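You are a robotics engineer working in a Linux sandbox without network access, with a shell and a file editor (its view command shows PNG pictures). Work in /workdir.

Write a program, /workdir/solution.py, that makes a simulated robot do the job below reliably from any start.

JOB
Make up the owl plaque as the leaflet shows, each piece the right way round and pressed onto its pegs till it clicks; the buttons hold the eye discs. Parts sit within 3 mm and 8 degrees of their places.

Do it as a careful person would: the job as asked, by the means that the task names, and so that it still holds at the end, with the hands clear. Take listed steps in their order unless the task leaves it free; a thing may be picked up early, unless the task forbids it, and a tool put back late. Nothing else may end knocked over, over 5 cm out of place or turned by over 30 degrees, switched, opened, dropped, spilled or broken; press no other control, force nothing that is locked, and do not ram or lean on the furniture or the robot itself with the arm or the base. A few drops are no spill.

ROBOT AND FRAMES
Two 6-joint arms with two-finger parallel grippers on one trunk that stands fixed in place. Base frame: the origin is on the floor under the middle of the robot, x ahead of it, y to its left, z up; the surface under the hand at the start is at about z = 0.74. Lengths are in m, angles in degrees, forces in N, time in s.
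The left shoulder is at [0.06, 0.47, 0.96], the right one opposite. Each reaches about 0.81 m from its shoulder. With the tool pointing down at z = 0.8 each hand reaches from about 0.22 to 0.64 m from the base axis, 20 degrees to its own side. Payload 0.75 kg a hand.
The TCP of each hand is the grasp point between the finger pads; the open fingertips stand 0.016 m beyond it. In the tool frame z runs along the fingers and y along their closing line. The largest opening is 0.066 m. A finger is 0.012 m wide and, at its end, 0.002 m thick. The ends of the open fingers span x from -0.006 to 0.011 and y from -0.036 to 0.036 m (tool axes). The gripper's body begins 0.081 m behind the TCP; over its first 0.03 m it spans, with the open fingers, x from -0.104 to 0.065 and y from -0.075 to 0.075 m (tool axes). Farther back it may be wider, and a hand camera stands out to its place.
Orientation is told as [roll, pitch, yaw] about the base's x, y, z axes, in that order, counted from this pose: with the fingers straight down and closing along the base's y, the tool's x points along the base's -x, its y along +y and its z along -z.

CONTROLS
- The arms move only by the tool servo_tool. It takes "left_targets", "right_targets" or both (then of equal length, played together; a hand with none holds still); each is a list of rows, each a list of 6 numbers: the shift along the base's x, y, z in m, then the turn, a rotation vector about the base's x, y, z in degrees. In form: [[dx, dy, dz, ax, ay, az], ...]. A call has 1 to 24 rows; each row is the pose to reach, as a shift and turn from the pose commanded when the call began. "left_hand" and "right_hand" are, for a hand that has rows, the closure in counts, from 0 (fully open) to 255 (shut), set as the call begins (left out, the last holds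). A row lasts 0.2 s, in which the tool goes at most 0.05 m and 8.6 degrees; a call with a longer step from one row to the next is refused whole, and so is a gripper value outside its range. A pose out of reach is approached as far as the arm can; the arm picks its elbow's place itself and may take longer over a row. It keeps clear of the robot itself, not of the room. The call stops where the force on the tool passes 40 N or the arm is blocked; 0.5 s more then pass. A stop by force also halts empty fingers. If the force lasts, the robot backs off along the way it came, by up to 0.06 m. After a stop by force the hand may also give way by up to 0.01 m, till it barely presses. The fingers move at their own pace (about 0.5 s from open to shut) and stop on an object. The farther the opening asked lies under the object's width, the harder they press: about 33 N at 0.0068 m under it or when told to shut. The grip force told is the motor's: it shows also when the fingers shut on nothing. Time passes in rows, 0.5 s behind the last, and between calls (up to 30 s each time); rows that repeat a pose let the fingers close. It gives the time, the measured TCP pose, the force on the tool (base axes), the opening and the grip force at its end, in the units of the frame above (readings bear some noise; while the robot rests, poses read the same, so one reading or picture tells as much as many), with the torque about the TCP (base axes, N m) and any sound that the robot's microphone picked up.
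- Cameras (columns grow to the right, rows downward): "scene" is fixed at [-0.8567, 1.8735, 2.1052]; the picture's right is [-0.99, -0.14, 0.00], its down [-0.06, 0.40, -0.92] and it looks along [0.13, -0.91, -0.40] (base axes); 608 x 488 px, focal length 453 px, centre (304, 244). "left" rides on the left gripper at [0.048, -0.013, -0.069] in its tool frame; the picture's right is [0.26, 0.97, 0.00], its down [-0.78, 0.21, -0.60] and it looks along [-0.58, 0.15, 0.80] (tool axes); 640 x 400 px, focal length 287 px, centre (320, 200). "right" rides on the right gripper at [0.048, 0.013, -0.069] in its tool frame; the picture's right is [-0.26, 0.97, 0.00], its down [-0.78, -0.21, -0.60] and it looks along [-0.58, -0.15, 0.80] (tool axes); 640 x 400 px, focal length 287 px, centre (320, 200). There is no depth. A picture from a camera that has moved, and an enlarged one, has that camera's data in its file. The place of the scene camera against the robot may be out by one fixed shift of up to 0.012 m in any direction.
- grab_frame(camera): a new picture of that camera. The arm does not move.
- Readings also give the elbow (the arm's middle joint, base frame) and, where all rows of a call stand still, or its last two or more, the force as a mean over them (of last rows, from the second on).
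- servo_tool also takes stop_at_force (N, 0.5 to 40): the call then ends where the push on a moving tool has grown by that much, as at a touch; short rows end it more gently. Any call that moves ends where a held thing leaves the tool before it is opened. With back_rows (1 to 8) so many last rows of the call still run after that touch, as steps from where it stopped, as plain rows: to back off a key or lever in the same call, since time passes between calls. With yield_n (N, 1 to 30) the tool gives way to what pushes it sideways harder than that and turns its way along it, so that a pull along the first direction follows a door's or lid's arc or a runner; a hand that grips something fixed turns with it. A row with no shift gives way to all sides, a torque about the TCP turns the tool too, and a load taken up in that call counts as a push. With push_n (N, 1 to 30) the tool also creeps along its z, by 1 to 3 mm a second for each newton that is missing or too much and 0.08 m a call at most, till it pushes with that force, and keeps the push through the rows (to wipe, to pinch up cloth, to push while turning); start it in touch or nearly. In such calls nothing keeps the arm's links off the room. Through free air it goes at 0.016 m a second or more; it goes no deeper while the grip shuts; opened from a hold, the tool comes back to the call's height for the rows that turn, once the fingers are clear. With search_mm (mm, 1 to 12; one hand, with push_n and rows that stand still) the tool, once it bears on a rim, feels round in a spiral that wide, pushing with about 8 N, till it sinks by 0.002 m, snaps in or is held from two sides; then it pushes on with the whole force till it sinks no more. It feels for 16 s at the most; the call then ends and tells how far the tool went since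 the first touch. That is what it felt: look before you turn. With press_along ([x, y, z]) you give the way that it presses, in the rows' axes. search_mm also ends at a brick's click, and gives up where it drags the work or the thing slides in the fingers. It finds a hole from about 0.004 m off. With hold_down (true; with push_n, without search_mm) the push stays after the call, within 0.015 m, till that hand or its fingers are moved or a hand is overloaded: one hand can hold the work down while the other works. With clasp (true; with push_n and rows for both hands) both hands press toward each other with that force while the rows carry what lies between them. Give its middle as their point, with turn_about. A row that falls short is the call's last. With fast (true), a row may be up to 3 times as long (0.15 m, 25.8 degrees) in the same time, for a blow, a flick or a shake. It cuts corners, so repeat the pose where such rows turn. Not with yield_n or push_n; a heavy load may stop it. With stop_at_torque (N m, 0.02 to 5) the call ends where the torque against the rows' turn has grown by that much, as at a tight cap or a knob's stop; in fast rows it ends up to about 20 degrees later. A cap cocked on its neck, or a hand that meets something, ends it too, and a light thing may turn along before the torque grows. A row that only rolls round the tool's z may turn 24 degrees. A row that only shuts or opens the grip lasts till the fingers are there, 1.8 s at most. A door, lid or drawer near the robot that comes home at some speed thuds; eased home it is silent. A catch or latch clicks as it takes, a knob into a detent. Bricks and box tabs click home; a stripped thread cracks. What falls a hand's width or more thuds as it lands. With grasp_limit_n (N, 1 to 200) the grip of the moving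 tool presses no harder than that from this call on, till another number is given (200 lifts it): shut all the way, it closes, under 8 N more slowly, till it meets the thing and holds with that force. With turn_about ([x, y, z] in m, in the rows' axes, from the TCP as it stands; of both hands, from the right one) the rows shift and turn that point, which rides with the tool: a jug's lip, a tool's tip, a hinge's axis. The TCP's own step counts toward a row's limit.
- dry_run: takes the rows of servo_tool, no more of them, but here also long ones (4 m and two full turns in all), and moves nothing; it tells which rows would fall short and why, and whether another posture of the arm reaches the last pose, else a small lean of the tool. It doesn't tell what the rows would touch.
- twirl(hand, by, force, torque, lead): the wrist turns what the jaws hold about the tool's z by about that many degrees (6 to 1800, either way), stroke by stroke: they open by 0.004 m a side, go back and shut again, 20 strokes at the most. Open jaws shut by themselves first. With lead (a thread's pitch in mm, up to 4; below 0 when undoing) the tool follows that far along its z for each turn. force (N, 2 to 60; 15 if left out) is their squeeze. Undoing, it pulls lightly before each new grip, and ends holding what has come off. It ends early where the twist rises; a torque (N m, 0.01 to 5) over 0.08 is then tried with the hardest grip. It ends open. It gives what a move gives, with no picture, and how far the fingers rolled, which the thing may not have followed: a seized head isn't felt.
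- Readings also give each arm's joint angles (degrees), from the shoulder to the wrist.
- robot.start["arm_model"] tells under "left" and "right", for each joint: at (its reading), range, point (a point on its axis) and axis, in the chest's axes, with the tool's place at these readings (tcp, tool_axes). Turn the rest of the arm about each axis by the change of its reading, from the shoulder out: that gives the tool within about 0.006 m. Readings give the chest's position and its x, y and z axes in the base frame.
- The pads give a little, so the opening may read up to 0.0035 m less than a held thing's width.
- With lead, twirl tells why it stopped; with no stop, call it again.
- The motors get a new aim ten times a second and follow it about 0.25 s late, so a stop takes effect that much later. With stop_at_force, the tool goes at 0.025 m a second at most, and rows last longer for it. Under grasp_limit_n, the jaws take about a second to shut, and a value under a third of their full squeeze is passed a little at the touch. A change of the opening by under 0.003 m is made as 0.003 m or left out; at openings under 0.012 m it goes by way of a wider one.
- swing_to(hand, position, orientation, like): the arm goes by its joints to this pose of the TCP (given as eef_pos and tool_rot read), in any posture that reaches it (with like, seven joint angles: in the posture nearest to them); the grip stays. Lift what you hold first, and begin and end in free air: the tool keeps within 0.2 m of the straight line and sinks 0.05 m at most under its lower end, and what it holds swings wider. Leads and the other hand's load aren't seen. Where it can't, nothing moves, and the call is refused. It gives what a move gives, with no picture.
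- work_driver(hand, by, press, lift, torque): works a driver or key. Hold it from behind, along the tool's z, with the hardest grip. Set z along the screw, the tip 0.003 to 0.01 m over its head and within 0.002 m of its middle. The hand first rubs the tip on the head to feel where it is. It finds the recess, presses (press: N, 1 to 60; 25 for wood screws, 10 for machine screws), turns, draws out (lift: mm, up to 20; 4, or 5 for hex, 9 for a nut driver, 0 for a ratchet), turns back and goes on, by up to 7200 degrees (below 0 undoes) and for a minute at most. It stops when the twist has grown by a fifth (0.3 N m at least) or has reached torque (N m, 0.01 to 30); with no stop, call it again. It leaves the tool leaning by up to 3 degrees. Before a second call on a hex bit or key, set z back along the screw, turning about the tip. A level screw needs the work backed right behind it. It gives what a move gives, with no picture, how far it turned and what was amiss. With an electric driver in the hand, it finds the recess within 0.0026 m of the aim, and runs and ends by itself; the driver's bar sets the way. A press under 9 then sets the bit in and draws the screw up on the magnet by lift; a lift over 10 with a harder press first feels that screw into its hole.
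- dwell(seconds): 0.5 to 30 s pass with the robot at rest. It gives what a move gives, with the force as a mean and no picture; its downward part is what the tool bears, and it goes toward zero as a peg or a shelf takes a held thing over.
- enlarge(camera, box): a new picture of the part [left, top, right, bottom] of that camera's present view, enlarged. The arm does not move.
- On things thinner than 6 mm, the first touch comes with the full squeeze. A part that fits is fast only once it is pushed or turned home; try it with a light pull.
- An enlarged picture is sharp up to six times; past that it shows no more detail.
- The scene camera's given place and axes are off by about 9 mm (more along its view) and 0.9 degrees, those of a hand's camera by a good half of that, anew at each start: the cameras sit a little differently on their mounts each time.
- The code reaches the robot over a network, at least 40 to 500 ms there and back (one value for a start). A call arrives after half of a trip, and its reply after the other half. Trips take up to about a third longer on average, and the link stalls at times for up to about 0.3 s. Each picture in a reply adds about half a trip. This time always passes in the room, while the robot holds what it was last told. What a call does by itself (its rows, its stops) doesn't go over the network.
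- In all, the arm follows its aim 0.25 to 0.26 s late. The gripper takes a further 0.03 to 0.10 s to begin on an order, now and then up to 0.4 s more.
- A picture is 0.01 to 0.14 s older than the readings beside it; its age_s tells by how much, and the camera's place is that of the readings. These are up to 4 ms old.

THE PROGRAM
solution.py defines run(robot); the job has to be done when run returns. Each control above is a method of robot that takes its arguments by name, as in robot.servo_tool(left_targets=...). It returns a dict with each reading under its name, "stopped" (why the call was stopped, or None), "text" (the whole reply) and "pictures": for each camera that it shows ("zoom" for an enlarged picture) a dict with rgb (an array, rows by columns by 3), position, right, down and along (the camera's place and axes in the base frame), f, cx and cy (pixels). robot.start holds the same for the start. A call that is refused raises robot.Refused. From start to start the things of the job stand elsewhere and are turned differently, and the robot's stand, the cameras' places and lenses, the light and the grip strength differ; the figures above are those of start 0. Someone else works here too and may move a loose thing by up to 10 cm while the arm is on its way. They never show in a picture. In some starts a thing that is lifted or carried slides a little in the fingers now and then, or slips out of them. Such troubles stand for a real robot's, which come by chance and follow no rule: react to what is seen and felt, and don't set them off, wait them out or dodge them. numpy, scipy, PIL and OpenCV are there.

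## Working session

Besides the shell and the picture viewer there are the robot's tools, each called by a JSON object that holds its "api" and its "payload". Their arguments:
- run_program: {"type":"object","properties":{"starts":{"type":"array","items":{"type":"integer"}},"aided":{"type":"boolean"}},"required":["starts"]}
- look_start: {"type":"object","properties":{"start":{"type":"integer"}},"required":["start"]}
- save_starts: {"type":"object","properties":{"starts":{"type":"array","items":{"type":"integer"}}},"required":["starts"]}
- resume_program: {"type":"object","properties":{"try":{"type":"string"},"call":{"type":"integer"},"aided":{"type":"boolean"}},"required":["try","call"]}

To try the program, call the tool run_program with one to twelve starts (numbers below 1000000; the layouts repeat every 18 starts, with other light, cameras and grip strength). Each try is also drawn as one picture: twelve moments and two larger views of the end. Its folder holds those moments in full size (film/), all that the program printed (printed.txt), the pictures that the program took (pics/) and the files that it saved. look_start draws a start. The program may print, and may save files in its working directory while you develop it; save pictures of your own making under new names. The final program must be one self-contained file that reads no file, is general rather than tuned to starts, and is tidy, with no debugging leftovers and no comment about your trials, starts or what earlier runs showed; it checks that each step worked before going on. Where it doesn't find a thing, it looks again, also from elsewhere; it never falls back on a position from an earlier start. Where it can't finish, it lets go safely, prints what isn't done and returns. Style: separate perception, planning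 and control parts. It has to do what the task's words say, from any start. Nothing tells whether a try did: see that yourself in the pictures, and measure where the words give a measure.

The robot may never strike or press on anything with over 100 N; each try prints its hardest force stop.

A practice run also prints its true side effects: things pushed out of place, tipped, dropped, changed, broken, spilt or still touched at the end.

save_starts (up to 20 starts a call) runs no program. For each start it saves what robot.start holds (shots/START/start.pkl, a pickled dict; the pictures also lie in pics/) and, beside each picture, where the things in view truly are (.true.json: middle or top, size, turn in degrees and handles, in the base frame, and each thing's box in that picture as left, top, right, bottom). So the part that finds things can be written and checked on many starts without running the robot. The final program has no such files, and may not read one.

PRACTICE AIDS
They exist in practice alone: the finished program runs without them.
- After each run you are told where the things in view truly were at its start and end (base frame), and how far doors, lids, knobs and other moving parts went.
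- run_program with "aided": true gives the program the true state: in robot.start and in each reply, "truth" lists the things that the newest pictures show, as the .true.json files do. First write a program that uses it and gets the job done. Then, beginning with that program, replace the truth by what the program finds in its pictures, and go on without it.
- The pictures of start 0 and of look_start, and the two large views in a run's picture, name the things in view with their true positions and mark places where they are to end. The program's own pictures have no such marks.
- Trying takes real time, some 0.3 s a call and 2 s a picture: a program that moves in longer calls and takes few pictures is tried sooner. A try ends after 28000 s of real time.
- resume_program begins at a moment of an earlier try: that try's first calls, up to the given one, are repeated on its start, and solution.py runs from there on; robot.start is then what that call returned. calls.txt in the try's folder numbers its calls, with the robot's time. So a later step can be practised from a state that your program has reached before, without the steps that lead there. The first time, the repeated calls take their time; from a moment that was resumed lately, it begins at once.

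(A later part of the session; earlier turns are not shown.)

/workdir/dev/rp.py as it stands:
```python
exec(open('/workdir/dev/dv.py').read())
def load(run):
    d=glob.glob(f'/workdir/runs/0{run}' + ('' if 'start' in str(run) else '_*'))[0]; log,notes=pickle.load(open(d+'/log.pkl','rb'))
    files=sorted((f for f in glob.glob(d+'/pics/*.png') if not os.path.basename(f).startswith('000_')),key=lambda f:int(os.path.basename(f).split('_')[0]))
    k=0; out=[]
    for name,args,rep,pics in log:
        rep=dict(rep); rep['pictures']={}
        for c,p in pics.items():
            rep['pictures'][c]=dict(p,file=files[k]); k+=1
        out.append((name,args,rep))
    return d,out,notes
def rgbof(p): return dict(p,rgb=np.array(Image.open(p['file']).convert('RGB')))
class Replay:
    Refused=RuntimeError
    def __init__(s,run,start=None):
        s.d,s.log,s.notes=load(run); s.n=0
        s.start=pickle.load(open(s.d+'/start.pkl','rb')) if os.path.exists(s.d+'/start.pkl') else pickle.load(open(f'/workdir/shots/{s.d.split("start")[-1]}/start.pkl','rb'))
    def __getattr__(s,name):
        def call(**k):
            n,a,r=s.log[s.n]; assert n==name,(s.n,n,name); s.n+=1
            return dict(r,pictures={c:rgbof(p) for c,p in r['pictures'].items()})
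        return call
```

```bash
cd /workdir; cat dev/show.py; ls runs/045_start108/pics | head -60; sed -n 60,100p runs/045_start108/calls.txt | cut -c1-150
```

```text
exec(open('/workdir/dev/rp.py').read())
run=sys.argv[1]; d,log,notes=load(run); ims=[]
want=[int(a) for a in sys.argv[2:] if a.isdigit()]
for n in want:
    p=next(iter(log[n-1][2]['pictures'].values())); im=rgbof(p)['rgb'].copy()
    if 'raw' not in sys.argv:
      for m,name,cam,f in notes:
        if m==n:
            pose,edges=f[0],Edges(*f[1]); loc=apply(inverse(cam)@pose,edges.points); px=np.array([p['cx'],p['cy']])+p['f']*loc[:,:2]/loc[:,2:]
            w=edges.weights/max(edges.weights.max(),1e-9)
            for q,a in zip(px,w): cv2.circle(im,tuple(int(v) for v in (q-.5)*16),14,(0,255,255) if a>.5 else (255,0,0),-1,cv2.LINE_AA,4)
    if 'top' in sys.argv: im=im[:260]
    cv2.putText(im,str(n),(5,20),0,.7,(255,255,0),2); ims.append(im)
sheet(ims,2 if len(ims)>1 else 1)
000_left.json
000_left.png
000_right.json
000_right.png
000_scene.json
000_scene.png
005_left.json
005_left.png
007_left.json
007_left.png
010_left.json
010_left.png
014_right.json
014_right.png
017_right.json
017_right.png
019_right.json
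019_right.png
022_right.json
022_right.png
026_right.json
026_right.png
030_right.json
030_right.png
033_right.json
033_right.png
040_left.json
040_left.png
044_left.json
044_left.png
048_left.json
048_left.png
051_left.json
051_left.png
055_left.json
055_left.png
057_left.json
057_left.png
067_left.json
067_left.png
071_left.json
071_left.png
075_left.json
075_left.png
077_left.json
077_left.png
083_right.json
083_right.png
086_right.json
086_right.png
091_right.json
091_right.png
099_right.json
099_right.png
1009_right.json
1009_right.png
1029_left.json
1029_left.png
1031_left.json
1031_left.png
60 153.2 s servo_tool
61 154.5 s servo_tool
62 156.5 s servo_tool
63 160.6 s servo_tool
64 161.0 s grab_frame
65 162.9 s servo_tool
66 163.3 s grab_frame
67 165.0 s servo_tool
68 166.1 s servo_tool
69 167.3 s servo_tool
70 168.6 s servo_tool
71 169.0 s grab_frame
72 171.5 s servo_tool
73 174.1 s servo_tool
74 175.2 s servo_tool
75 176.4 s swing_to
76 178.5 s servo_tool
77 181.3 s servo_tool
78 181.7 s grab_frame
79 186.5 s servo_tool
80 188.0 s servo_tool
81 188.4 s grab_frame
82 193.2 s servo_tool
83 196.9 s servo_tool
84 197.3 s grab_frame
85 202.0 s servo_tool
86 202.5 s grab_frame
87 212.7 s servo_tool
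88 215.9 s servo_tool
89 217.7 s servo_tool
90 219.4 s servo_tool
91 221.2 s servo_tool
92 223.3 s servo_tool
93 225.8 s servo_tool
94 226.3 s grab_frame
95 231.0 s servo_tool
96 232.6 s servo_tool
97 233.1 s grab_frame
98 237.8 s servo_tool
99 241.4 s servo_tool
100 241.8 s grab_frame
```

```bash
cd /workdir; cat dev/src/35_scene.py; cat dev/src/25_finding.py
```

```text
# ======================================================================================
# The scene
# ======================================================================================

def hulls_of(things):
    return [apply(thing.pose, thing.shape.corners) for thing in things]


def footprint(shape):
    return at_height(resample(shape.outline, 6 * MM)[0], 0)


def room_among(points, things):
    """Each point's distance from the nearest of the things."""
    room = np.full(points.shape[:-1], 0.05)
    for thing in things:
        local = apply(inverse(thing.pose), points)
        near = np.linalg.norm(local[..., :2], axis=-1) < thing.shape.radius + 0.05
        room[near] = np.minimum(room[near], thing.shape.room(local[near]))
    return room


def equal_poses(thing):
    """The poses, turned about its middle, in which a piece looks the same."""
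    turns = np.arange(0, 360, 20 if thing.shape.round else 180 if thing.shape is PERCH else 360)
    return np.array([turned(thing.pose, turn * DEG) for turn in turns])


def levelled(pose):
    return flat(*pose[:2, 3], yaw_of(pose))


def is_propped(pose):
    """Whether a piece lies on something else than the mat."""
    return pose[2, 3] > TABLE_Z + 2 * MM or tilt_of(pose) > 4 * DEG


def much_the_same(first, second):
    """Whether a piece lies with the same face up and so nearly alike that the same grip will do."""
    step = step_between(first.pose, second.pose) * [1, 1, 1, 0, 0, 0.05]
    return first.upturned == second.upturned and np.linalg.norm(step) < 15 * MM


class Scene:
    """Where the leaflet, the board and the pieces are, and which places have been filled."""
    MIDDLE, HALF_SIZE, CELL = (0.44, 0.0), (0.30, 0.56), 5 * MM
    GRID = grid_around(MIDDLE, HALF_SIZE, CELL)

    def __init__(self, calibration):
        self.calibration = calibration
        self.leaflet = None
        self.board_found = False
        self.loose, self.filled = [], []
        self.bare_mat = np.zeros(self.GRID.shape[:2], bool)
        # The piece in the fingers, in the tool's axes; its pose there since it was grasped or last slid; the pinch.
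        self.held = self.grasp = self.pinch = None

    @property
    def board(self):
        return self.calibration.thing("board")

    def seated(self, but=None):
        return [Thing(place.shape, self.board @ place.pose) for place in self.filled if place is not but]

    def others(self, piece):
        return [thing for thing in self.loose if thing is not piece]

    def obstacles(self, piece=None):
        pegs = [peg._replace(pose=self.board @ peg.pose) for peg in PEGS]
        return [Thing(BOARD, self.board)] + pegs + self.seated() + self.others(piece)

    def missing(self, shape):
        """How many pieces of a shape are neither on the plaque nor known to lie anywhere."""
        return sum(place.shape is shape for place in PLACES) - sum(
            thing.shape is shape for thing in self.loose + self.filled)

    def on_bare_mat(self, points):
        cells = np.int32(np.round((points[..., :2] - self.GRID[0, 0]) / self.CELL))
        column, row = np.moveaxis(np.clip(cells, 0, np.array(self.bare_mat.shape[::-1]) - 1), -1, 0)
        return self.bare_mat[row, column]

    def _under_leaflet(self, pose):
        if self.leaflet is None:
            return False
        ahead, aside, _ = apply(inverse(self.leaflet), pose[:3, 3])
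        return ahead > 0 and abs(aside) < LEAFLET_SIZE[1] / 2

    def _without_leaflet(self, view):
        if self.leaflet is None:
            return view.refresh()
        depth, width, height = LEAFLET_SIZE
        corners = [(x, y, z) for x, z in ((0, 0), (depth / 3, height / 3)) for y in (-width / 2, width / 2)]
        return view.without([apply(self.leaflet, corners)], margin=0)

    def see_board(self, view):
        """Look for the board, where it was or anywhere else, and calibrate on it."""
        clear = view.without(hulls_of([Thing(self.held.shape, view.tool @ self.held.pose)] if self.held else []))
        if self.board_found:
            lean = self.calibration.lean(clear, self.board)
            found = track(clear.without(hulls_of(self.seated())), BOARD, self.board, lean, 0.12)
        else:
            lean = self.calibration.lean(clear, flat(*self.MIDDLE, 0))
            found = next(iter(find_all(clear, BOARD, self.MIDDLE, self.HALF_SIZE, lean)), None)
        if not convincing(found, LEAST_SEEN if self.board_found else 0.35):
            return False
        if not self.board_found:
            self.calibration.restart("board", levelled(found.pose))
        self.calibration.see_thing(clear, "board", found)
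        self.board_found = True
        view.refresh()
        return True

    def see_piece(self, view, piece):
        """Bring a loose piece up to date from this view and return it; one that is gone is forgotten."""
        self.loose = self.others(piece)
        clear = view.without(hulls_of(self.loose), margin=0)
        lean = self.calibration.lean(clear, piece.pose)
        if is_propped(piece.pose):
            found = fit([clear], piece.shape.seen_from, piece.pose,
                        lying_spread(piece.shape, lean + [0.5 * MM, 2 * DEG, 2 * DEG]))
        else:
            found = track(clear.without(hulls_of(self.seated()), margin=0), piece.shape, piece.pose, lean, 0.12)
        if not convincing(found) or any(other.shape is piece.shape and distance(other.pose, found.pose) < 12 * MM
                                        for other in self.loose):
            return None
        self.calibration.see_thing(clear, "piece", found, piece.shape.round)
        view.refresh()
        pose = self.calibration.thing("piece")
        self.loose.append(Thing(piece.shape, pose, piece.upturned or shows_underside(view, piece.shape, pose)))
        return self.loose[-1]

    def take(self, piece, pose_in_tool, pinch):
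        self.loose = self.others(piece)
        self.held, self.grasp, self.pinch = piece._replace(pose=pose_in_tool), pose_in_tool, pinch

    def see_held(self, view):
        """Bring the held piece's pose up to date; returns whether it was seen."""
        found, has_slid = find_held(view.refresh(), self.held.shape, self.grasp, self.pinch)
        if found.agreement < 0.45:
            return False
        self.held = self.held._replace(pose=found.pose)
        if has_slid:
            self.grasp = found.pose
        return True

    def is_at(self, piece, place):
        """Whether a piece sits on the pegs of a place, pressed home or not."""
        seat = self.board @ place.pose
        turn = 0 if piece.shape.round else np.abs(wrap(yaw_of(equal_poses(piece)) - yaw_of(seat))).min()
        return distance(piece.pose, seat) < 3 * MM and abs(piece.pose[2, 3] - seat[2, 3]) < 3.5 * MM and turn < 7 * DEG

    def see_seated(self, view, place):
        """Whether the view shows a piece at its place on the board, by its top alone or with its side."""
        clear = view.without(hulls_of(thing for thing in self.seated(place) if thing.shape is not DISC), margin=0)
        fits = (fit([clear], functools.partial(place.shape.seen_from, lifted=lifted),
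                    raised(self.board @ place.pose, MM), lying_spread(place.shape, [1.5 * MM, 2 * DEG, 2 * DEG]))
                for lifted in (False, True))
        return any(convincing(found, agreement=0.4) and self.is_at(Thing(place.shape, found.pose), place)
                   for found in fits)

    def take_stock(self, views):
        """Note the bare mat, and add the missing pieces that lie on it, each from the view that shows it best."""
        sightings, known = [], len(self.loose)
        for view in views:
            clear = self._without_leaflet(view.without(hulls_of(self.seated() + self.loose), margin=0))
            self.bare_mat |= clear.from_above(MAT, self.GRID, TABLE_Z) > 0
            lean = self.calibration.lean(clear, flat(*self.MIDDLE, 0))
            for shape in filter(self.missing, PIECES):
                for found in find_all(clear, shape, self.MIDDLE, self.HALF_SIZE, lean, self.missing(shape) + 2):
                    sightings.append((merit(found), Thing(shape, levelled(found.pose))))
        for _, thing in sorted(sightings, key=lambda sighting: -sighting[0]):
            room = room_among(apply(thing.pose, footprint(thing.shape)), self.obstacles())
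            if self.missing(thing.shape) and room.min() > 2 * MM and not self._under_leaflet(thing.pose):
                self.loose.append(thing)
        # With the new pieces masked out, one that they have outshone may stand out.
        if len(self.loose) > known and any(map(self.missing, PIECES)):
            self.take_stock(views)

    def patches(self, views, shape, centre=MIDDLE, half_size=HALF_SIZE):
        """Spots amid bare mat, with x across them, where a missing piece may be though its outline is not seen."""
        known = hulls_of([Thing(BOARD, self.board)] + self.seated() + self.loose)
        clear = [self._without_leaflet(view.without(known)) for view in views]
        around = at_height(oval(0, shape.radius / MM + 15, shape.radius / MM + 15), 0)
        return [spot for spot in find_patches(clear, shape, centre, half_size)
                if self.on_bare_mat(apply(spot, around)).mean() > 0.6]

    def find_fallen(self, views, shape, centre):
        """Add a missing piece that lies on or against other things near `centre`; returns whether one was found."""
        known = [thing for thing in self.loose + self.seated() if thing.shape is shape]
        seats = [self.board @ place.pose for place in PLACES if place.shape is shape]
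        for found in find_propped([self._without_leaflet(view) for view in views], shape, centre, 0.12, seats):
            is_known = any(view.lines_up(found.pose, thing.pose) for view in views for thing in known)
            if not is_known and not self._under_leaflet(found.pose):
                self.loose.append(Thing(shape, found.pose if is_propped(found.pose) else levelled(found.pose)))
                return True
        return False


LEAST_SEEN = 0.02


def convincing(found, seen=0.3, agreement=0.6):
    return bool(found is not None and found.seen >= seen and found.agreement >= agreement)


def merit(found):
    return found.agreement * min(found.seen + 0.3, 1)


def lying_spread(shape, lean):
    """How freely a lying part is fitted; `lean` holds the doubts about its height and two tilts."""
    return np.r_[0.02, 0.02, lean, 1e-4 if shape.round else 0.3]


def find_all(view, shape, centre, half_size, lean, count=4):
    """The well-fitting poses of a shape that lies on the mat near `centre`, the best first."""
    reach = 12 * MM if shape is BOARD else 5 * MM
    fits = [fit([view], shape.seen_from, pose, lying_spread(shape, lean), reach)
            for pose in search(view, shape, centre, half_size, TABLE_Z, count)]
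    return sorted(filter(convincing, fits), key=merit, reverse=True)


def track(view, shape, pose, lean, half_size):
    """The shape where it is expected, a little way off if it has been pushed, or else within `half_size`."""
    def settled(shifts):
        fits = [fit([view], shape.seen_from, pose @ flat(x, y, 0, 0), lying_spread(shape, lean)) for x, y in shifts]
        return [found for found in fits if convincing(found, LEAST_SEEN)]

    # The perch's long sides also fit where it has been pushed along them.
    fits, sure = settled([(0, 0)]), 0.92 if shape is PERCH else 0.8
    for more in (lambda: settled(oval(0, 4, 4, 6)), lambda: find_all(view, shape, pose[:2, 3], half_size, lean)):
        if not any(found.agreement > sure for found in fits):
            fits += more()
    return max(fits, key=lambda found: merit(found) * (1.06 if found is fits[0] else 1), default=None)


def find_propped(views, shape, centre, half_size, likely):
    """Poses of a piece that may lie at any height and tilt, fitted to several views at once, the best first."""
    starts = likely + [pose for view in views for z in (0, 10 * MM, 20 * MM)
                       for pose in search(view, shape, centre, half_size, TABLE_Z + z)]
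    spread = [0.02, 0.02, 0.02, 0.4, 0.4, 1e-4 if shape.round else 0.4]
    fits = [fit(views, shape.seen_from, pose, spread, 8 * MM) for pose in starts]
    return sorted(filter(convincing, fits), key=merit, reverse=True)


def find_held(view, shape, grasp, pinch):
    """A held piece's fit in the tool's axes, and whether it has slid or swung since it had the pose `grasp`."""
    pads = flat(pinch.x, pinch.y, pinch.yaw, shape.height / 2)

    def outline_from(eye):
        return carried(shape.seen_from(apply(pads, eye), lifted=True), inverse(pads))

    def settle(slide, x_doubt, z_doubt, swing_doubt):
        spread = [x_doubt, 0.7 * MM, z_doubt, DEG, swing_doubt, 1e-4 if shape.round else 3 * DEG]
        found = fit([view], outline_from, view.tool @ grasp @ pads @ slide, spread, 4 * MM)
        return found._replace(pose=inverse(view.tool) @ found.pose @ inverse(pads))

    def support(found):
        return len(found.edges.points) * (found.agreement - 0.4)

    firm = settle(frame(), MM, 0.3 * MM, DEG)
    loose = [settle(frame((0, 0, z * MM), (0, swing * DEG, 0)), 0.7 * MM, 1.5 * MM, 8 * DEG)
             for z, swing in ((0, 0), (-3, 0), (0, 12), (0, -12), (0, 26), (0, -26))]
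    if max(found.agreement for found in loose + [firm]) < 0.7:
        loose += [settle(frame((x * MM, 0, 0)), 4 * MM, MM, 5 * DEG) for x in (-8, -3, 3, 8)]
    slid = max(loose, key=support)
    has_slid = support(slid) > support(firm) + 0.2 * len(firm.edges.points)
    return slid if has_slid else firm, has_slid


def socket_lights(view, shape, pose):
    """For each socket's spot that is in sight, the brightness of the spot and of the face around it."""
    for x in shape.sockets_mm:
        pixels = view.project(apply(pose, [at_height(oval(x, size, size, 16), shape.height) for size in (1.2, 5.5)]))
        if view.shows(pixels).all():
            spot, around = colour_of(sample(view.image, pixels))[..., 0]
            yield np.percentile(spot, 85), np.percentile(around, 25)


def shows_underside(view, shape, pose):
    return any(shape.is_socket(*lights) for lights in socket_lights(view, shape, pose))


def find_patches(views, shape, centre, half_size):
    """Poses, with x across them, of patches of about a piece's colour and size, the largest first."""
    cell = 1.5 * MM
    grid = grid_around(centre, half_size, cell)
    votes = np.array([view.from_above(shape.colour, grid, TABLE_Z + 8 * MM) for view in views])
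    agreed = (np.sum(votes > 0, axis=0) >= 2) & (votes.sum(axis=0) > np.abs(votes).sum(axis=0) / 2)
    labels = ndimage.label(agreed)[0]
    areas = np.bincount(labels.ravel()) * cell ** 2
    for label in np.argsort(-areas):
        if 0.5 < areas[label] / (shape.radius * shape.height) < 6:
            points = grid[labels == label]
            across = np.linalg.eigh(np.cov(points.T))[1][:, 0]
            yield flat(*points.mean(axis=0), np.arctan2(across[1], across[0]))


def find_fingers(view, opening):
    outline = finger_contour(opening)
    starts = [(0, 0, 0), (6, 0, 0), (-6, 0, 0), (0, 6, 0), (0, -6, 0)]
    return max((fit([view], lambda eye: outline, view.tool @ frame(np.array(start) * MM),
                    [6 * MM] * 3 + [0.5 * DEG] * 3, 8 * MM, view.tool) for start in starts), key=merit)


def find_leaflet(views):
    """The pose of the middle of the leaflet's foot, with x pointing away from the robot, or None."""
    cell, band = 4 * MM, 0.02
    grid = grid_around((0.6, 0), (0.3, 0.7), cell)
    paper, mat = (np.clip(sum(np.maximum(view.from_above(colour, grid, TABLE_Z), 0) for view in views), 0, 1)
                  for colour in (PAPER, MAT))
    window = grid_around((0, 0), (20.5 * cell, 64.5 * cell), cell) + cell / 2
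    best = 0.25, None
    for yaw in np.arange(-20, 20.1, 1.5) * DEG:
        ahead, aside = np.moveaxis(window @ flat(0, 0, yaw)[:2, :2], -1, 0)
        within = np.abs(aside) < LEAFLET_SIZE[1] / 2
        sheet = within & (ahead > 0) & (ahead < band)
        around = (np.abs(aside) < LEAFLET_SIZE[1] / 2 + band) & (np.abs(ahead) < band) & ~sheet
        weights = np.float32(sheet / sheet.sum() - around / around.sum()) / 4
        score = cv2.filter2D(paper - mat, -1, weights, borderType=cv2.BORDER_CONSTANT)
        if score.max() > best[0]:
            best = score.max(), flat(*grid[np.unravel_index(score.argmax(), score.shape)], yaw)
    return best[1]
```

```bash
cd /workdir; python dev/show.py 45_start108 71 78 81 84 86 100 raw
```

```text
(no output)
```

View /tmp/v/a.png

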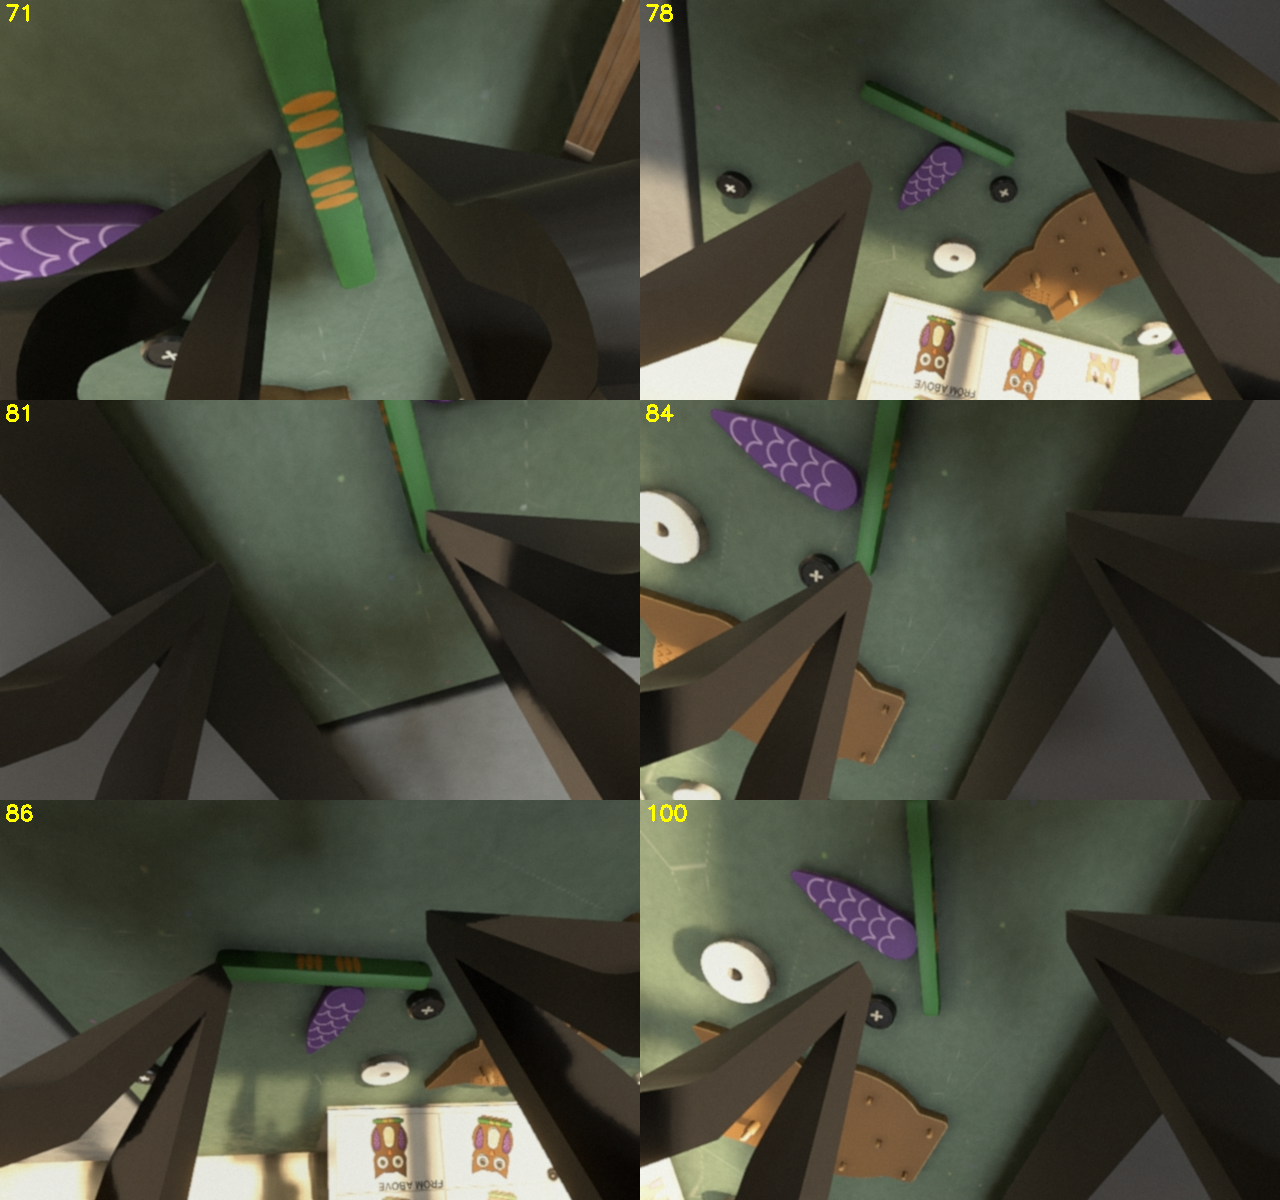

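```bash
cd /workdir; cat dev/src/40_planning.py
```

```text
# ======================================================================================
# Planning
# ======================================================================================

class Trouble(Exception):
    """A step did not work out."""


SIDES = ("left", "right")
TIP_CLEARANCE = 2.5 * MM
CARRY_HEIGHT = 48 * MM
# At this height the fingertips pass over a lying piece and meet one that stands on its edge.
SWEEP_HEIGHT = 13 * MM
# How far below a piece's place the arm is aimed while it presses.
PRESS_DEPTH = 12 * MM
# How much wider than a piece the fingers open to take it, and to let it go.
PICK_MARGIN, RELEASE_MARGIN = 14 * MM, 7 * MM
# Through this gap the camera sees a piece that the shut fingers would hide.
PEEP_OPENING = 24 * MM
# How much narrower than a piece the fingers are set to hold it firmly, and to let it swing.
FIRM_SQUEEZE, LIGHT_SQUEEZE = 9 * MM, 1.5 * MM
TILTS = np.array([0, 8, -8, 16, -16, 24, -24, 32]) * DEG
# A piece is turned over by taking it with the first lean and standing it on the mat with the second.
TURNING_TILT, LAYING_TILT = TILTS[-1], -45 * DEG
ROCKS = np.array([0, 2.5, -2.5, 5, -5]) * MM


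# The tool's pose, and the points that its fingertips sweep, in the axes of a piece.
Stance = namedtuple("Stance", "pose fingers")


class Grip:
    """One hand's pinch on a piece, leaning about its closing line by `tilt`.

    To reach farther the hand may also come in leaning sideways: as the pads shut they then rock the
    piece onto one edge, lifting the other by `rock`.
    """

    def __init__(self, side, pinch, tilt, rock):
        self.side, self.pinch, self.tilt, self.rock = side, pinch, tilt, rock
        self.cost = (tilt / ((20 if tilt > 0 else 16) * DEG)) ** 2 + abs(rock) / (2.5 * MM)
        self.axes = flat(pinch.x, pinch.y, pinch.yaw, 0)
        edge = self.axes @ frame((0, -np.sign(rock) * pinch.width / 2, 0))
        self.rocked = edge @ frame(turn=(rock / pinch.width, 0, 0)) @ inverse(edge)
        height = TIP_CLEARANCE + FINGERTIP_WIDTH / 2 * abs(np.sin(tilt)) + (FINGERTIP - PADS)[2] * np.cos(tilt)
        self.leaving = Stance(self._pointing(height, PADS), self._fingers(RELEASE_MARGIN))
        self.taking = Stance(self.rocked @ self.leaving.pose, apply(self.rocked, self._fingers(PICK_MARGIN)))

    def _pointing(self, height, point):
        return raised(self.axes, height) @ frame(turn=(0, self.tilt, 0)) @ TOOL_DOWN @ frame(-point)

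    def _fingers(self, margin):
        half = self.pinch.width / 2
        section = [(half, 0), (half + margin / 2 + 1.5 * MM, 0), (half + margin / 2 + 5 * MM, 5 * MM)]
        return apply(self.axes, [(x, sign * y, TIP_CLEARANCE + z) for x in (-8 * MM, 0, 8 * MM)
                                 for y, z in section for sign in (1, -1)])

    def pressing(self, shape):
        """The tool's pose at which the shut fingertips' lowest corner touches the piece midway over its pegs."""
        corner = FINGERTIP - [np.sign(self.tilt) * FINGERTIP_WIDTH / 2, 0, 0]
        return frame((shape.seat_middle - self.pinch.x, -self.pinch.y, 0)) @ self._pointing(shape.height, corner)


GRIPS = {shape: [Grip(*way) for way in itertools.product(SIDES, ways, TILTS, ROCKS[:1] if shape.round else ROCKS)]
         for shape, ways in PINCHES.items()}

# A piece is taken at `source` (its pose, or an equal one) to `goal`: on the board if for a place, else on the mat.
Transfer = namedtuple("Transfer", "cost action grip piece source goal place", defaults=[None, None])
PUT_ON, PRESS, LAY_DOWN, TURN_OVER, DRAG = "put on", "press", "lay down", "turn over", "drag"


def viewpoint(target, yaw, tilt, way):
    """The tool's pose from which its fingers point at the target from this far away."""
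    return frame(target, (0, 0, yaw)) @ frame(turn=(0, tilt, 0)) @ TOOL_DOWN @ frame((0, 0, -way))


def off_platform(points):
    return np.maximum(points[..., 0] - PLATFORM_FRONT, points[..., 2] - PLATFORM_TOP)


def penalty(value, good, bad):
    """0 on the good side of `good`, rising to 1 at `bad`, and endless beyond."""
    share = (value - good) / (bad - good)
    return np.where(share <= 1, np.maximum(share, 0) ** 2, np.inf)


class Planner:
    """Chooses hands, grips and paths that the arms reach and that keep clear of the leaflet and the robot."""
    RELAY_COST, DRAG_COST, SLIDE_COST, TROUBLE_COST, HOPELESS_COST = 2.0, 2.5, 0.7, 0.7, 100
    DRAGS = at_height(oval(0, 30, 30, 12), 0)
    SPOTS = grid_around((0.39, 0), (0.16, 0.34), 0.03).reshape(-1, 2)
    # How far ahead and up a path may leave the direct way, in the order of preference.
    DETOURS = np.array([(0, 0), (20, 0), (-40, 13), (45, 0), (70, 0), (-80, 27), (-120, 40), (0, 45), (45, 45),
                        (-160, 53), (0, 90)]) * MM

    def __init__(self, calibration, scene):
        self.calibration, self.scene = calibration, scene
        self.leaflet_margin = 30 * MM
        self.troubles = []

    # ---- postures ----

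    def _joints(self, side, tools, near=None):
        arm = self.calibration.arms[side]
        joints = arm.solve(tools, arm.guess(tools) if near is None else near)
        joints = joints - self.calibration.joint_errors(side, joints - self.calibration.joint_errors(side, joints))
        if near is None:
            joints[..., arm.ROLL] = wrap(joints[..., arm.ROLL])
        return joints

    def joints_for(self, side, tools, near=None):
        """The joint readings at which the tool truly stands at a pose."""
        joints = self._joints(side, tools, near)
        if np.isnan(joints).any():
            raise Trouble(f"a pose is out of the {side} arm's reach")
        return joints

    def _lowest_parts(self):
        """The fingertips and what they hold, in the tool's axes."""
        return np.vstack([FINGERTIP] + hulls_of([self.scene.held] if self.scene.held else []))

    def leaflet_room(self, tools):
        if self.scene.leaflet is None:
            return np.ones(tools.shape[:-2])
        points = np.vstack([GRIPPER_BODY, self._lowest_parts()] + finger_hulls(FULL_OPENING))
        x, y, z = np.moveaxis(apply_each(inverse(self.scene.leaflet) @ tools, points), -1, 0)
        depth, width, height = LEAFLET_SIZE
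        off_face = (z * depth - x * height) / np.hypot(depth, height)
        return np.max([off_face, np.abs(y) - width / 2, z - height], axis=0).min(axis=-1) - self.leaflet_margin

    def _body_room(self, side, joints, opening):
        """How far the gripper stays from the robot's platform and pedestal, as the robot reckons it."""
        arm = self.calibration.arms[side]
        points = apply_each(arm.pose(joints), np.vstack([GRIPPER_BODY] + finger_hulls(opening)))
        off_axis = np.linalg.norm(points[..., :2] - arm.points[0, :2], axis=-1)
        off_pedestal = np.maximum(off_axis - PEDESTAL_RADIUS, points[..., 2] - PEDESTAL_TOP)
        return np.minimum(off_platform(points), off_pedestal).min(axis=-1)

    def strain(self, side, tools, opening=FULL_OPENING):
        """How awkward poses are for an arm: 0 if easy, endless if out of reach or too near to something."""
        arm, joints = self.calibration.arms[side], self._joints(side, tools)
        spare = np.minimum(joints - arm.limits[:, 0], arm.limits[:, 1] - joints).min(axis=-1)
        return (4 * penalty(self.leaflet_room(tools), 25 * MM, -10 * MM)
                + 4 * penalty(self._body_room(side, joints, opening), 15 * MM, 0)
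                + 1.5 * penalty(spare, 20 * DEG, 5 * DEG)
                + 3 * penalty(joints[..., arm.ELBOW], 60 * DEG, 20 * DEG)
                + penalty(joints[..., arm.PITCH], 100 * DEG, 114 * DEG)
                + penalty(joints[..., arm.PITCH], 35 * DEG, 12 * DEG)
                + 0.15 * penalty(np.abs(joints[..., arm.ROLL]), 0, np.pi))

    def views_of(self, side, target):
        """Near views of a point, turned and leaning differently."""
        views = []
        for yaws, tilts, way in (((-40, -20, 0), (0, 15), 0.16), ((100, 80, 60), (10, 20, 0), 0.10),
                                 ((-120, -100, -80), (10, 20, 0), 0.12), ((-20, 0, -50), (-12, 0, 20), 0.08)):
            options = np.array([viewpoint(target, yaw * DEG * (1 if side == "left" else -1), tilt * DEG, way)
                                for tilt in tilts for yaw in yaws])
            views.extend(options[self.strain(side, options) < 1.5][:1])
        return views

    # ---- transfers ----

    def _grip_costs(self, grips, poses, obstacles, taking):
        """The cost of taking or leaving a piece with each grip in each of the poses."""
        stances = [grip.taking if taking else grip.leaving for grip in grips]
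        tools = poses @ np.array([stance.pose for stance in stances])[:, None]
        fingers = apply_each(poses, np.array([stance.fingers for stance in stances])[:, None])
        room = np.minimum(room_among(fingers, obstacles), 2 * (fingers[..., 2] - TABLE_Z)).min(axis=-1)
        costs = 3 * penalty(room, 5 * MM, -4 * MM) + (8 * penalty(room, 0, -4 * MM) if taking else 0)
        opening = grips[0].pinch.width + PICK_MARGIN
        for side in SIDES:
            usable = np.isfinite(costs) & np.array([grip.side == side for grip in grips])[:, None]
            for height, weight in (0 if taking else -PRESS_DEPTH, 1), (CARRY_HEIGHT, 0.2):
                costs[usable] += weight * self.strain(side, raised(tools[usable], height), opening)
        return costs

    def _own_costs(self, grips):
        """What the grips cost anywhere; one that has given trouble is less welcome."""
        return np.array([grip.cost + self.TROUBLE_COST * self.troubles.count(grip) for grip in grips])

    def _grip_options(self, thing, obstacles, taking):
        """For each grip, its cost at a piece and the equal pose in which it is least."""
        poses = equal_poses(thing)
        costs = self._grip_costs(GRIPS[thing.shape], poses, obstacles, taking)
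        return costs.min(axis=1), poses[costs.argmin(axis=1)]

    def free_spots(self, shape, obstacles):
        """Poses on the bare mat with room for a piece, by spot and by turn, and which of them are free."""
        poses = np.array([[flat(x, y, yaw * DEG) for yaw in range(0, 360, 30)] for x, y in self.SPOTS])
        points = apply_each(poses, footprint(shape))
        free = (room_among(points, obstacles).min(axis=-1) > 18 * MM) & self.scene.on_bare_mat(points).all(axis=-1)
        if self.scene.leaflet is not None:
            free &= apply(inverse(self.scene.leaflet), points)[..., 0].max(axis=-1) < -30 * MM
        return poses, free

    def _relay(self, piece, picking, sources, placing):
        """The best way to lay a piece where it can be taken up again for its place."""
        grips, obstacles = GRIPS[piece.shape], self.scene.obstacles(piece)
        poses, free = self.free_spots(piece.shape, obstacles)
        legs = []
        for costs, taking in (picking, False), (placing, True):
            totals = costs + self._own_costs(grips)
            few = np.argsort(totals)[:4]
            table = np.full((len(few),) + free.shape, np.inf)
            table[:, free] = self._grip_costs([grips[i] for i in few], poses[free], obstacles, taking)
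            table += totals[few, None, None]
            legs.append((few, table))
        (few, there), (_, onward) = legs
        onward = onward.min(axis=(0, 2))[:, None] if piece.shape.round else onward.min(axis=0)
        totals = there + onward + self.RELAY_COST
        index, spot, turn = np.unravel_index(totals.argmin(), totals.shape)
        return Transfer(totals.min(), LAY_DOWN, grips[few[index]], piece, sources[few[index]], poses[spot, turn])

    def _drags(self, piece, placing):
        """The ways to draw a hemmed-in piece into the open with the shut fingertips on its top."""
        grips, obstacles, sources = GRIPS[piece.shape], self.scene.obstacles(piece), equal_poses(piece)
        level = [grip for grip in grips if grip.rock == 0]
        tools = sources @ np.array([grip.pressing(piece.shape) for grip in level])[:, None]
        lefts = np.array([grip.side == "left" for grip in level])[:, None]
        costs = np.where(lefts, *(self.strain(side, tools, PEEP_OPENING) for side in SIDES))
        costs += self._own_costs(level)[:, None]
        index, turn = np.unravel_index(costs.argmin(), costs.shape)
        for shift in self.DRAGS:
            way = np.array([frame(share * shift) @ sources[turn] for share in np.linspace(0, 1, 7)])
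            room = room_among(apply_each(way, footprint(piece.shape)), obstacles).min(axis=-1)
            if room.min() > min(room[0], 4 * MM) - MM:
                picking = self._grip_options(piece._replace(pose=way[-1]), obstacles, taking=True)[0]
                onward = min(np.min(picking + placing + self._own_costs(grips)),
                             np.min(picking + self._own_costs(grips)) + self.RELAY_COST + placing.min())
                cost = self.DRAG_COST + costs.min() / 2 + onward
                yield Transfer(cost, DRAG, level[index], piece, way[0], way[-1])

    def _route(self, piece, place):
        """The next move that brings a piece to its place, with the cost of the whole way."""
        grips, obstacles = GRIPS[piece.shape], self.scene.obstacles(piece)
        picking, sources = self._grip_options(piece, obstacles, taking=True)
        placing, goals = self._grip_options(piece._replace(pose=self.scene.board @ place.pose), obstacles, False)
        action = PRESS if self.scene.is_at(piece, place) else TURN_OVER if piece.upturned else PUT_ON
        if action == TURN_OVER:
            placing = np.array([0 if grip.tilt == TURNING_TILT and grip.rock == 0 else np.inf for grip in grips])
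        totals = placing + self._own_costs(grips) + (0 if action == PRESS else picking)
        best = totals.argmin()
        goal = inverse(self.scene.board) @ goals[best]
        routes = [Transfer(totals[best], action, grips[best], piece, sources[best], goal, place)]
        if action == PRESS:
            return routes[0]._replace(cost=totals[best] - self.HOPELESS_COST)
        if totals[best] > self.RELAY_COST:
            routes.append(self._relay(piece, picking, sources, placing))
        if np.min(picking + self._own_costs(grips)) > self.DRAG_COST:
            routes.extend(self._drags(piece, placing))
        return min(routes, key=lambda route: route.cost)

    def next_transfer(self, places):
        """Pair the loose pieces with these places, all for the same shape, and return the easiest move."""
        pieces = [piece for piece in self.scene.loose if piece.shape is places[0].shape]
        if not pieces:
            raise Trouble(f"no loose {places[0].shape.name} was found")
        routes = [[self._route(piece, place) for place in places] for piece in pieces]
        pairing = min(([row[column] for row, column in zip(routes, order)]
                       for order in itertools.permutations(range(len(places)))),
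                      key=lambda moves: sum(min(move.cost, self.HOPELESS_COST) for move in moves))
        move = min(pairing, key=lambda option: option.cost)
        if move.cost == np.inf:
            raise Trouble(f"neither arm can take the {places[0].shape.name} to its place")
        return move

    def board_shift(self, place, drawn):
        """How far to slide the board from the robot, or back, for this place; it has been `drawn` so far."""
        grips, shifts = GRIPS[place.shape], np.arange(-drawn, 0.1 - drawn, 0.01)
        poses = equal_poses(Thing(place.shape, self.scene.board @ place.pose))
        costs = np.array([np.min(self._grip_costs(grips, frame((shift, 0, 0)) @ poses, [], taking=False)
                                 + self._own_costs(grips)[:, None]) for shift in shifts])
        costs += 5 * (drawn + shifts) + self.SLIDE_COST * (1.0 * (np.abs(shifts) > 5 * MM) + (drawn + shifts > 0.035))
        return shifts[costs.argmin()]

    def slide(self, shift):
        """The hand that best slides the board by its middle peg, and its pose on the board."""
        grips, peg = GRIPS[PEG], Thing(PEG, self.scene.board @ MIDDLE_PEG)
        poses = equal_poses(peg)
        costs = self._own_costs(grips)[:, None] + sum(
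            self._grip_costs(grips, frame((way, 0, 0)) @ poses, [], taking=True) for way in (0, shift))
        if costs.min() == np.inf:
            raise Trouble("neither arm can slide the board")
        index, turn = np.unravel_index(costs.argmin(), costs.shape)
        return grips[index].side, inverse(self.scene.board) @ poses[turn] @ grips[index].taking.pose

    def sweep(self, across):
        """The hand, and its first and last pose, to pass its shut fingertips over a spot, best along its x."""
        options, obstacles = [], self.scene.obstacles()
        for side, turn, yaw, tilt in itertools.product(SIDES, np.arange(0, 360, 30) * DEG, (90 * DEG, -90 * DEG),
                                                       TILTS[[0, 3, 4]]):
            way = np.array([turned(across, turn) @ flat(x * MM, 0, 0, SWEEP_HEIGHT) for x in (-22, -11, 0, 11)])
            tools = way @ viewpoint((0, 0, 0), yaw, tilt, 0) @ frame(-FINGERTIP)
            room = room_among(apply_each(tools, np.vstack(finger_hulls(0))), obstacles).min()
            cost = self.strain(side, tools, 0).max() + penalty(room, 20 * MM, 2 * MM) + abs(tilt)
            options.append((cost + 4 * np.sin(turn) ** 2, side, tools[0], tools[-1]))
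        cost, *best = min(options, key=lambda option: option[0])
        if cost == np.inf:
            raise Trouble("there is no room to push a standing piece over")
        return best

    def spot_for_held(self, side, tool):
        """The nearest easy pose on the mat for the piece in a hand."""
        return self._easiest_spot(side, tool, inverse(self.scene.held.pose)[None])

    def _easiest_spot(self, side, tool, way):
        """The free pose for the held piece at which the tool passes most easily through the poses of `way`."""
        shape, obstacles = self.scene.held.shape, self.scene.obstacles()
        poses, free = self.free_spots(shape, obstacles)
        tools = poses[free] @ way[:, None]
        room = room_among(apply_each(tools, GRIPPER_BODY), obstacles).min(axis=-1)
        costs = (self.strain(side, tools) + penalty(room, 30 * MM, 10 * MM)).max(axis=0)
        costs += np.linalg.norm(gap_to(tools[0], tool) * [5, 5, 5, 0.3, 0.3, 0.3], axis=-1)
        if not np.isfinite(costs).any():
            raise Trouble(f"there is no room to lay the {shape.name} down")
        return poses[free][costs.argmin()]

    def turning_way(self, side, tool):
        """The tool's poses that swing the held piece over its lower end, and the pose in which it then lies."""
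        shape, pinch = self.scene.held.shape, self.scene.pinch
        length = -apply(inverse(flat(pinch.x, pinch.y, pinch.yaw)), shape.corners)[:, 0].min()
        pads = flat(pinch.x, -pinch.y, np.pi - pinch.yaw, 0)
        arc = [((length + 20 * MM) * (0.9 - np.sin(angle)), 0, max(length * np.cos(angle), 10 * MM))
               for angle in np.linspace(0, 65 * DEG, 12)]
        way = np.array([pads @ frame(point, (0, LAYING_TILT, 0)) @ TOOL_DOWN @ frame(-PADS) for point in arc])
        spot = self._easiest_spot(side, tool, way[[0, -1]])
        return spot @ way, spot

    # ---- paths ----

    def line(self, side, start, tool):
        """Joint rows that take the tool straight to a near pose."""
        origin = self.calibration.tool(side, start)
        step = step_between(origin, tool)
        count = int(np.linalg.norm(step[:3]) / (15 * MM)) + 1
        return self.joints_for(side, np.array([nudge(origin, step * (k + 1) / count) for k in range(count)]),
                               np.tile(start, (count, 1)))

    def path(self, side, start, goal, opening):
        """Joint rows from one posture to another, by a detour if the leaflet or the robot's body asks for one."""
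        best = np.inf, None
        for detour in self.DETOURS:
            stops = [self._aside(side, end, *detour) for end in (start, goal)] if detour.any() else []
            rows = np.vstack([self._leg(side, *ends) for ends in itertools.pairwise([start, *stops, goal])])
            shortfall = self._shortfall(side, np.vstack([start, rows]), opening)
            if shortfall < 2 * MM:
                return rows
            if shortfall < best[0]:
                best = shortfall, rows
        return best[1]

    def _shortfall(self, side, rows, opening):
        """How much nearer than at its ends a path brings the hand or its load to the leaflet or the robot."""
        tools = self.calibration.tool(side, rows)
        rooms = np.array([self.leaflet_room(tools), self._body_room(side, rows, opening),
                          off_platform(apply_each(tools, self._lowest_parts())).min(axis=-1)])
        return np.max(rooms[:, [0, -1]].min(axis=1, initial=15 * MM) - rooms.min(axis=1))

    def _aside(self, side, joints, ahead, up):
        arm = self.calibration.arms[side]
        pose = arm.pose(joints)
        moved = arm.solve(frame((max(ahead, min(0.27 - pose[0, 3], 0)), 0, up)) @ pose, joints)
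        return np.where(np.isnan(moved), joints, moved)

    def _leg(self, side, start, goal):
        """Rows that turn the joints evenly while the height of the hand's lowest point changes evenly too."""
        arm = self.calibration.arms[side]
        poses = arm.pose(np.linspace(start, goal, 9))
        steps = gap_to(poses[:-1], poses[1:])
        count = int(8 * max(np.linalg.norm(steps[:, :3], axis=1).max() / 0.033,
                            np.linalg.norm(steps[:, 3:], axis=1).max() / (7.5 * DEG))) + 1
        rows = np.linspace(start, goal, count + 1)
        heights = apply_each(self.calibration.tool(side, rows), self._lowest_parts())[..., 2].min(axis=1)
        poses = arm.pose(rows)
        poses[:, 2, 3] += np.linspace(heights[0], heights[-1], count + 1) - heights
        level = arm.solve(poses, rows)
        return np.where(np.isnan(level), rows, level)[1:]
```

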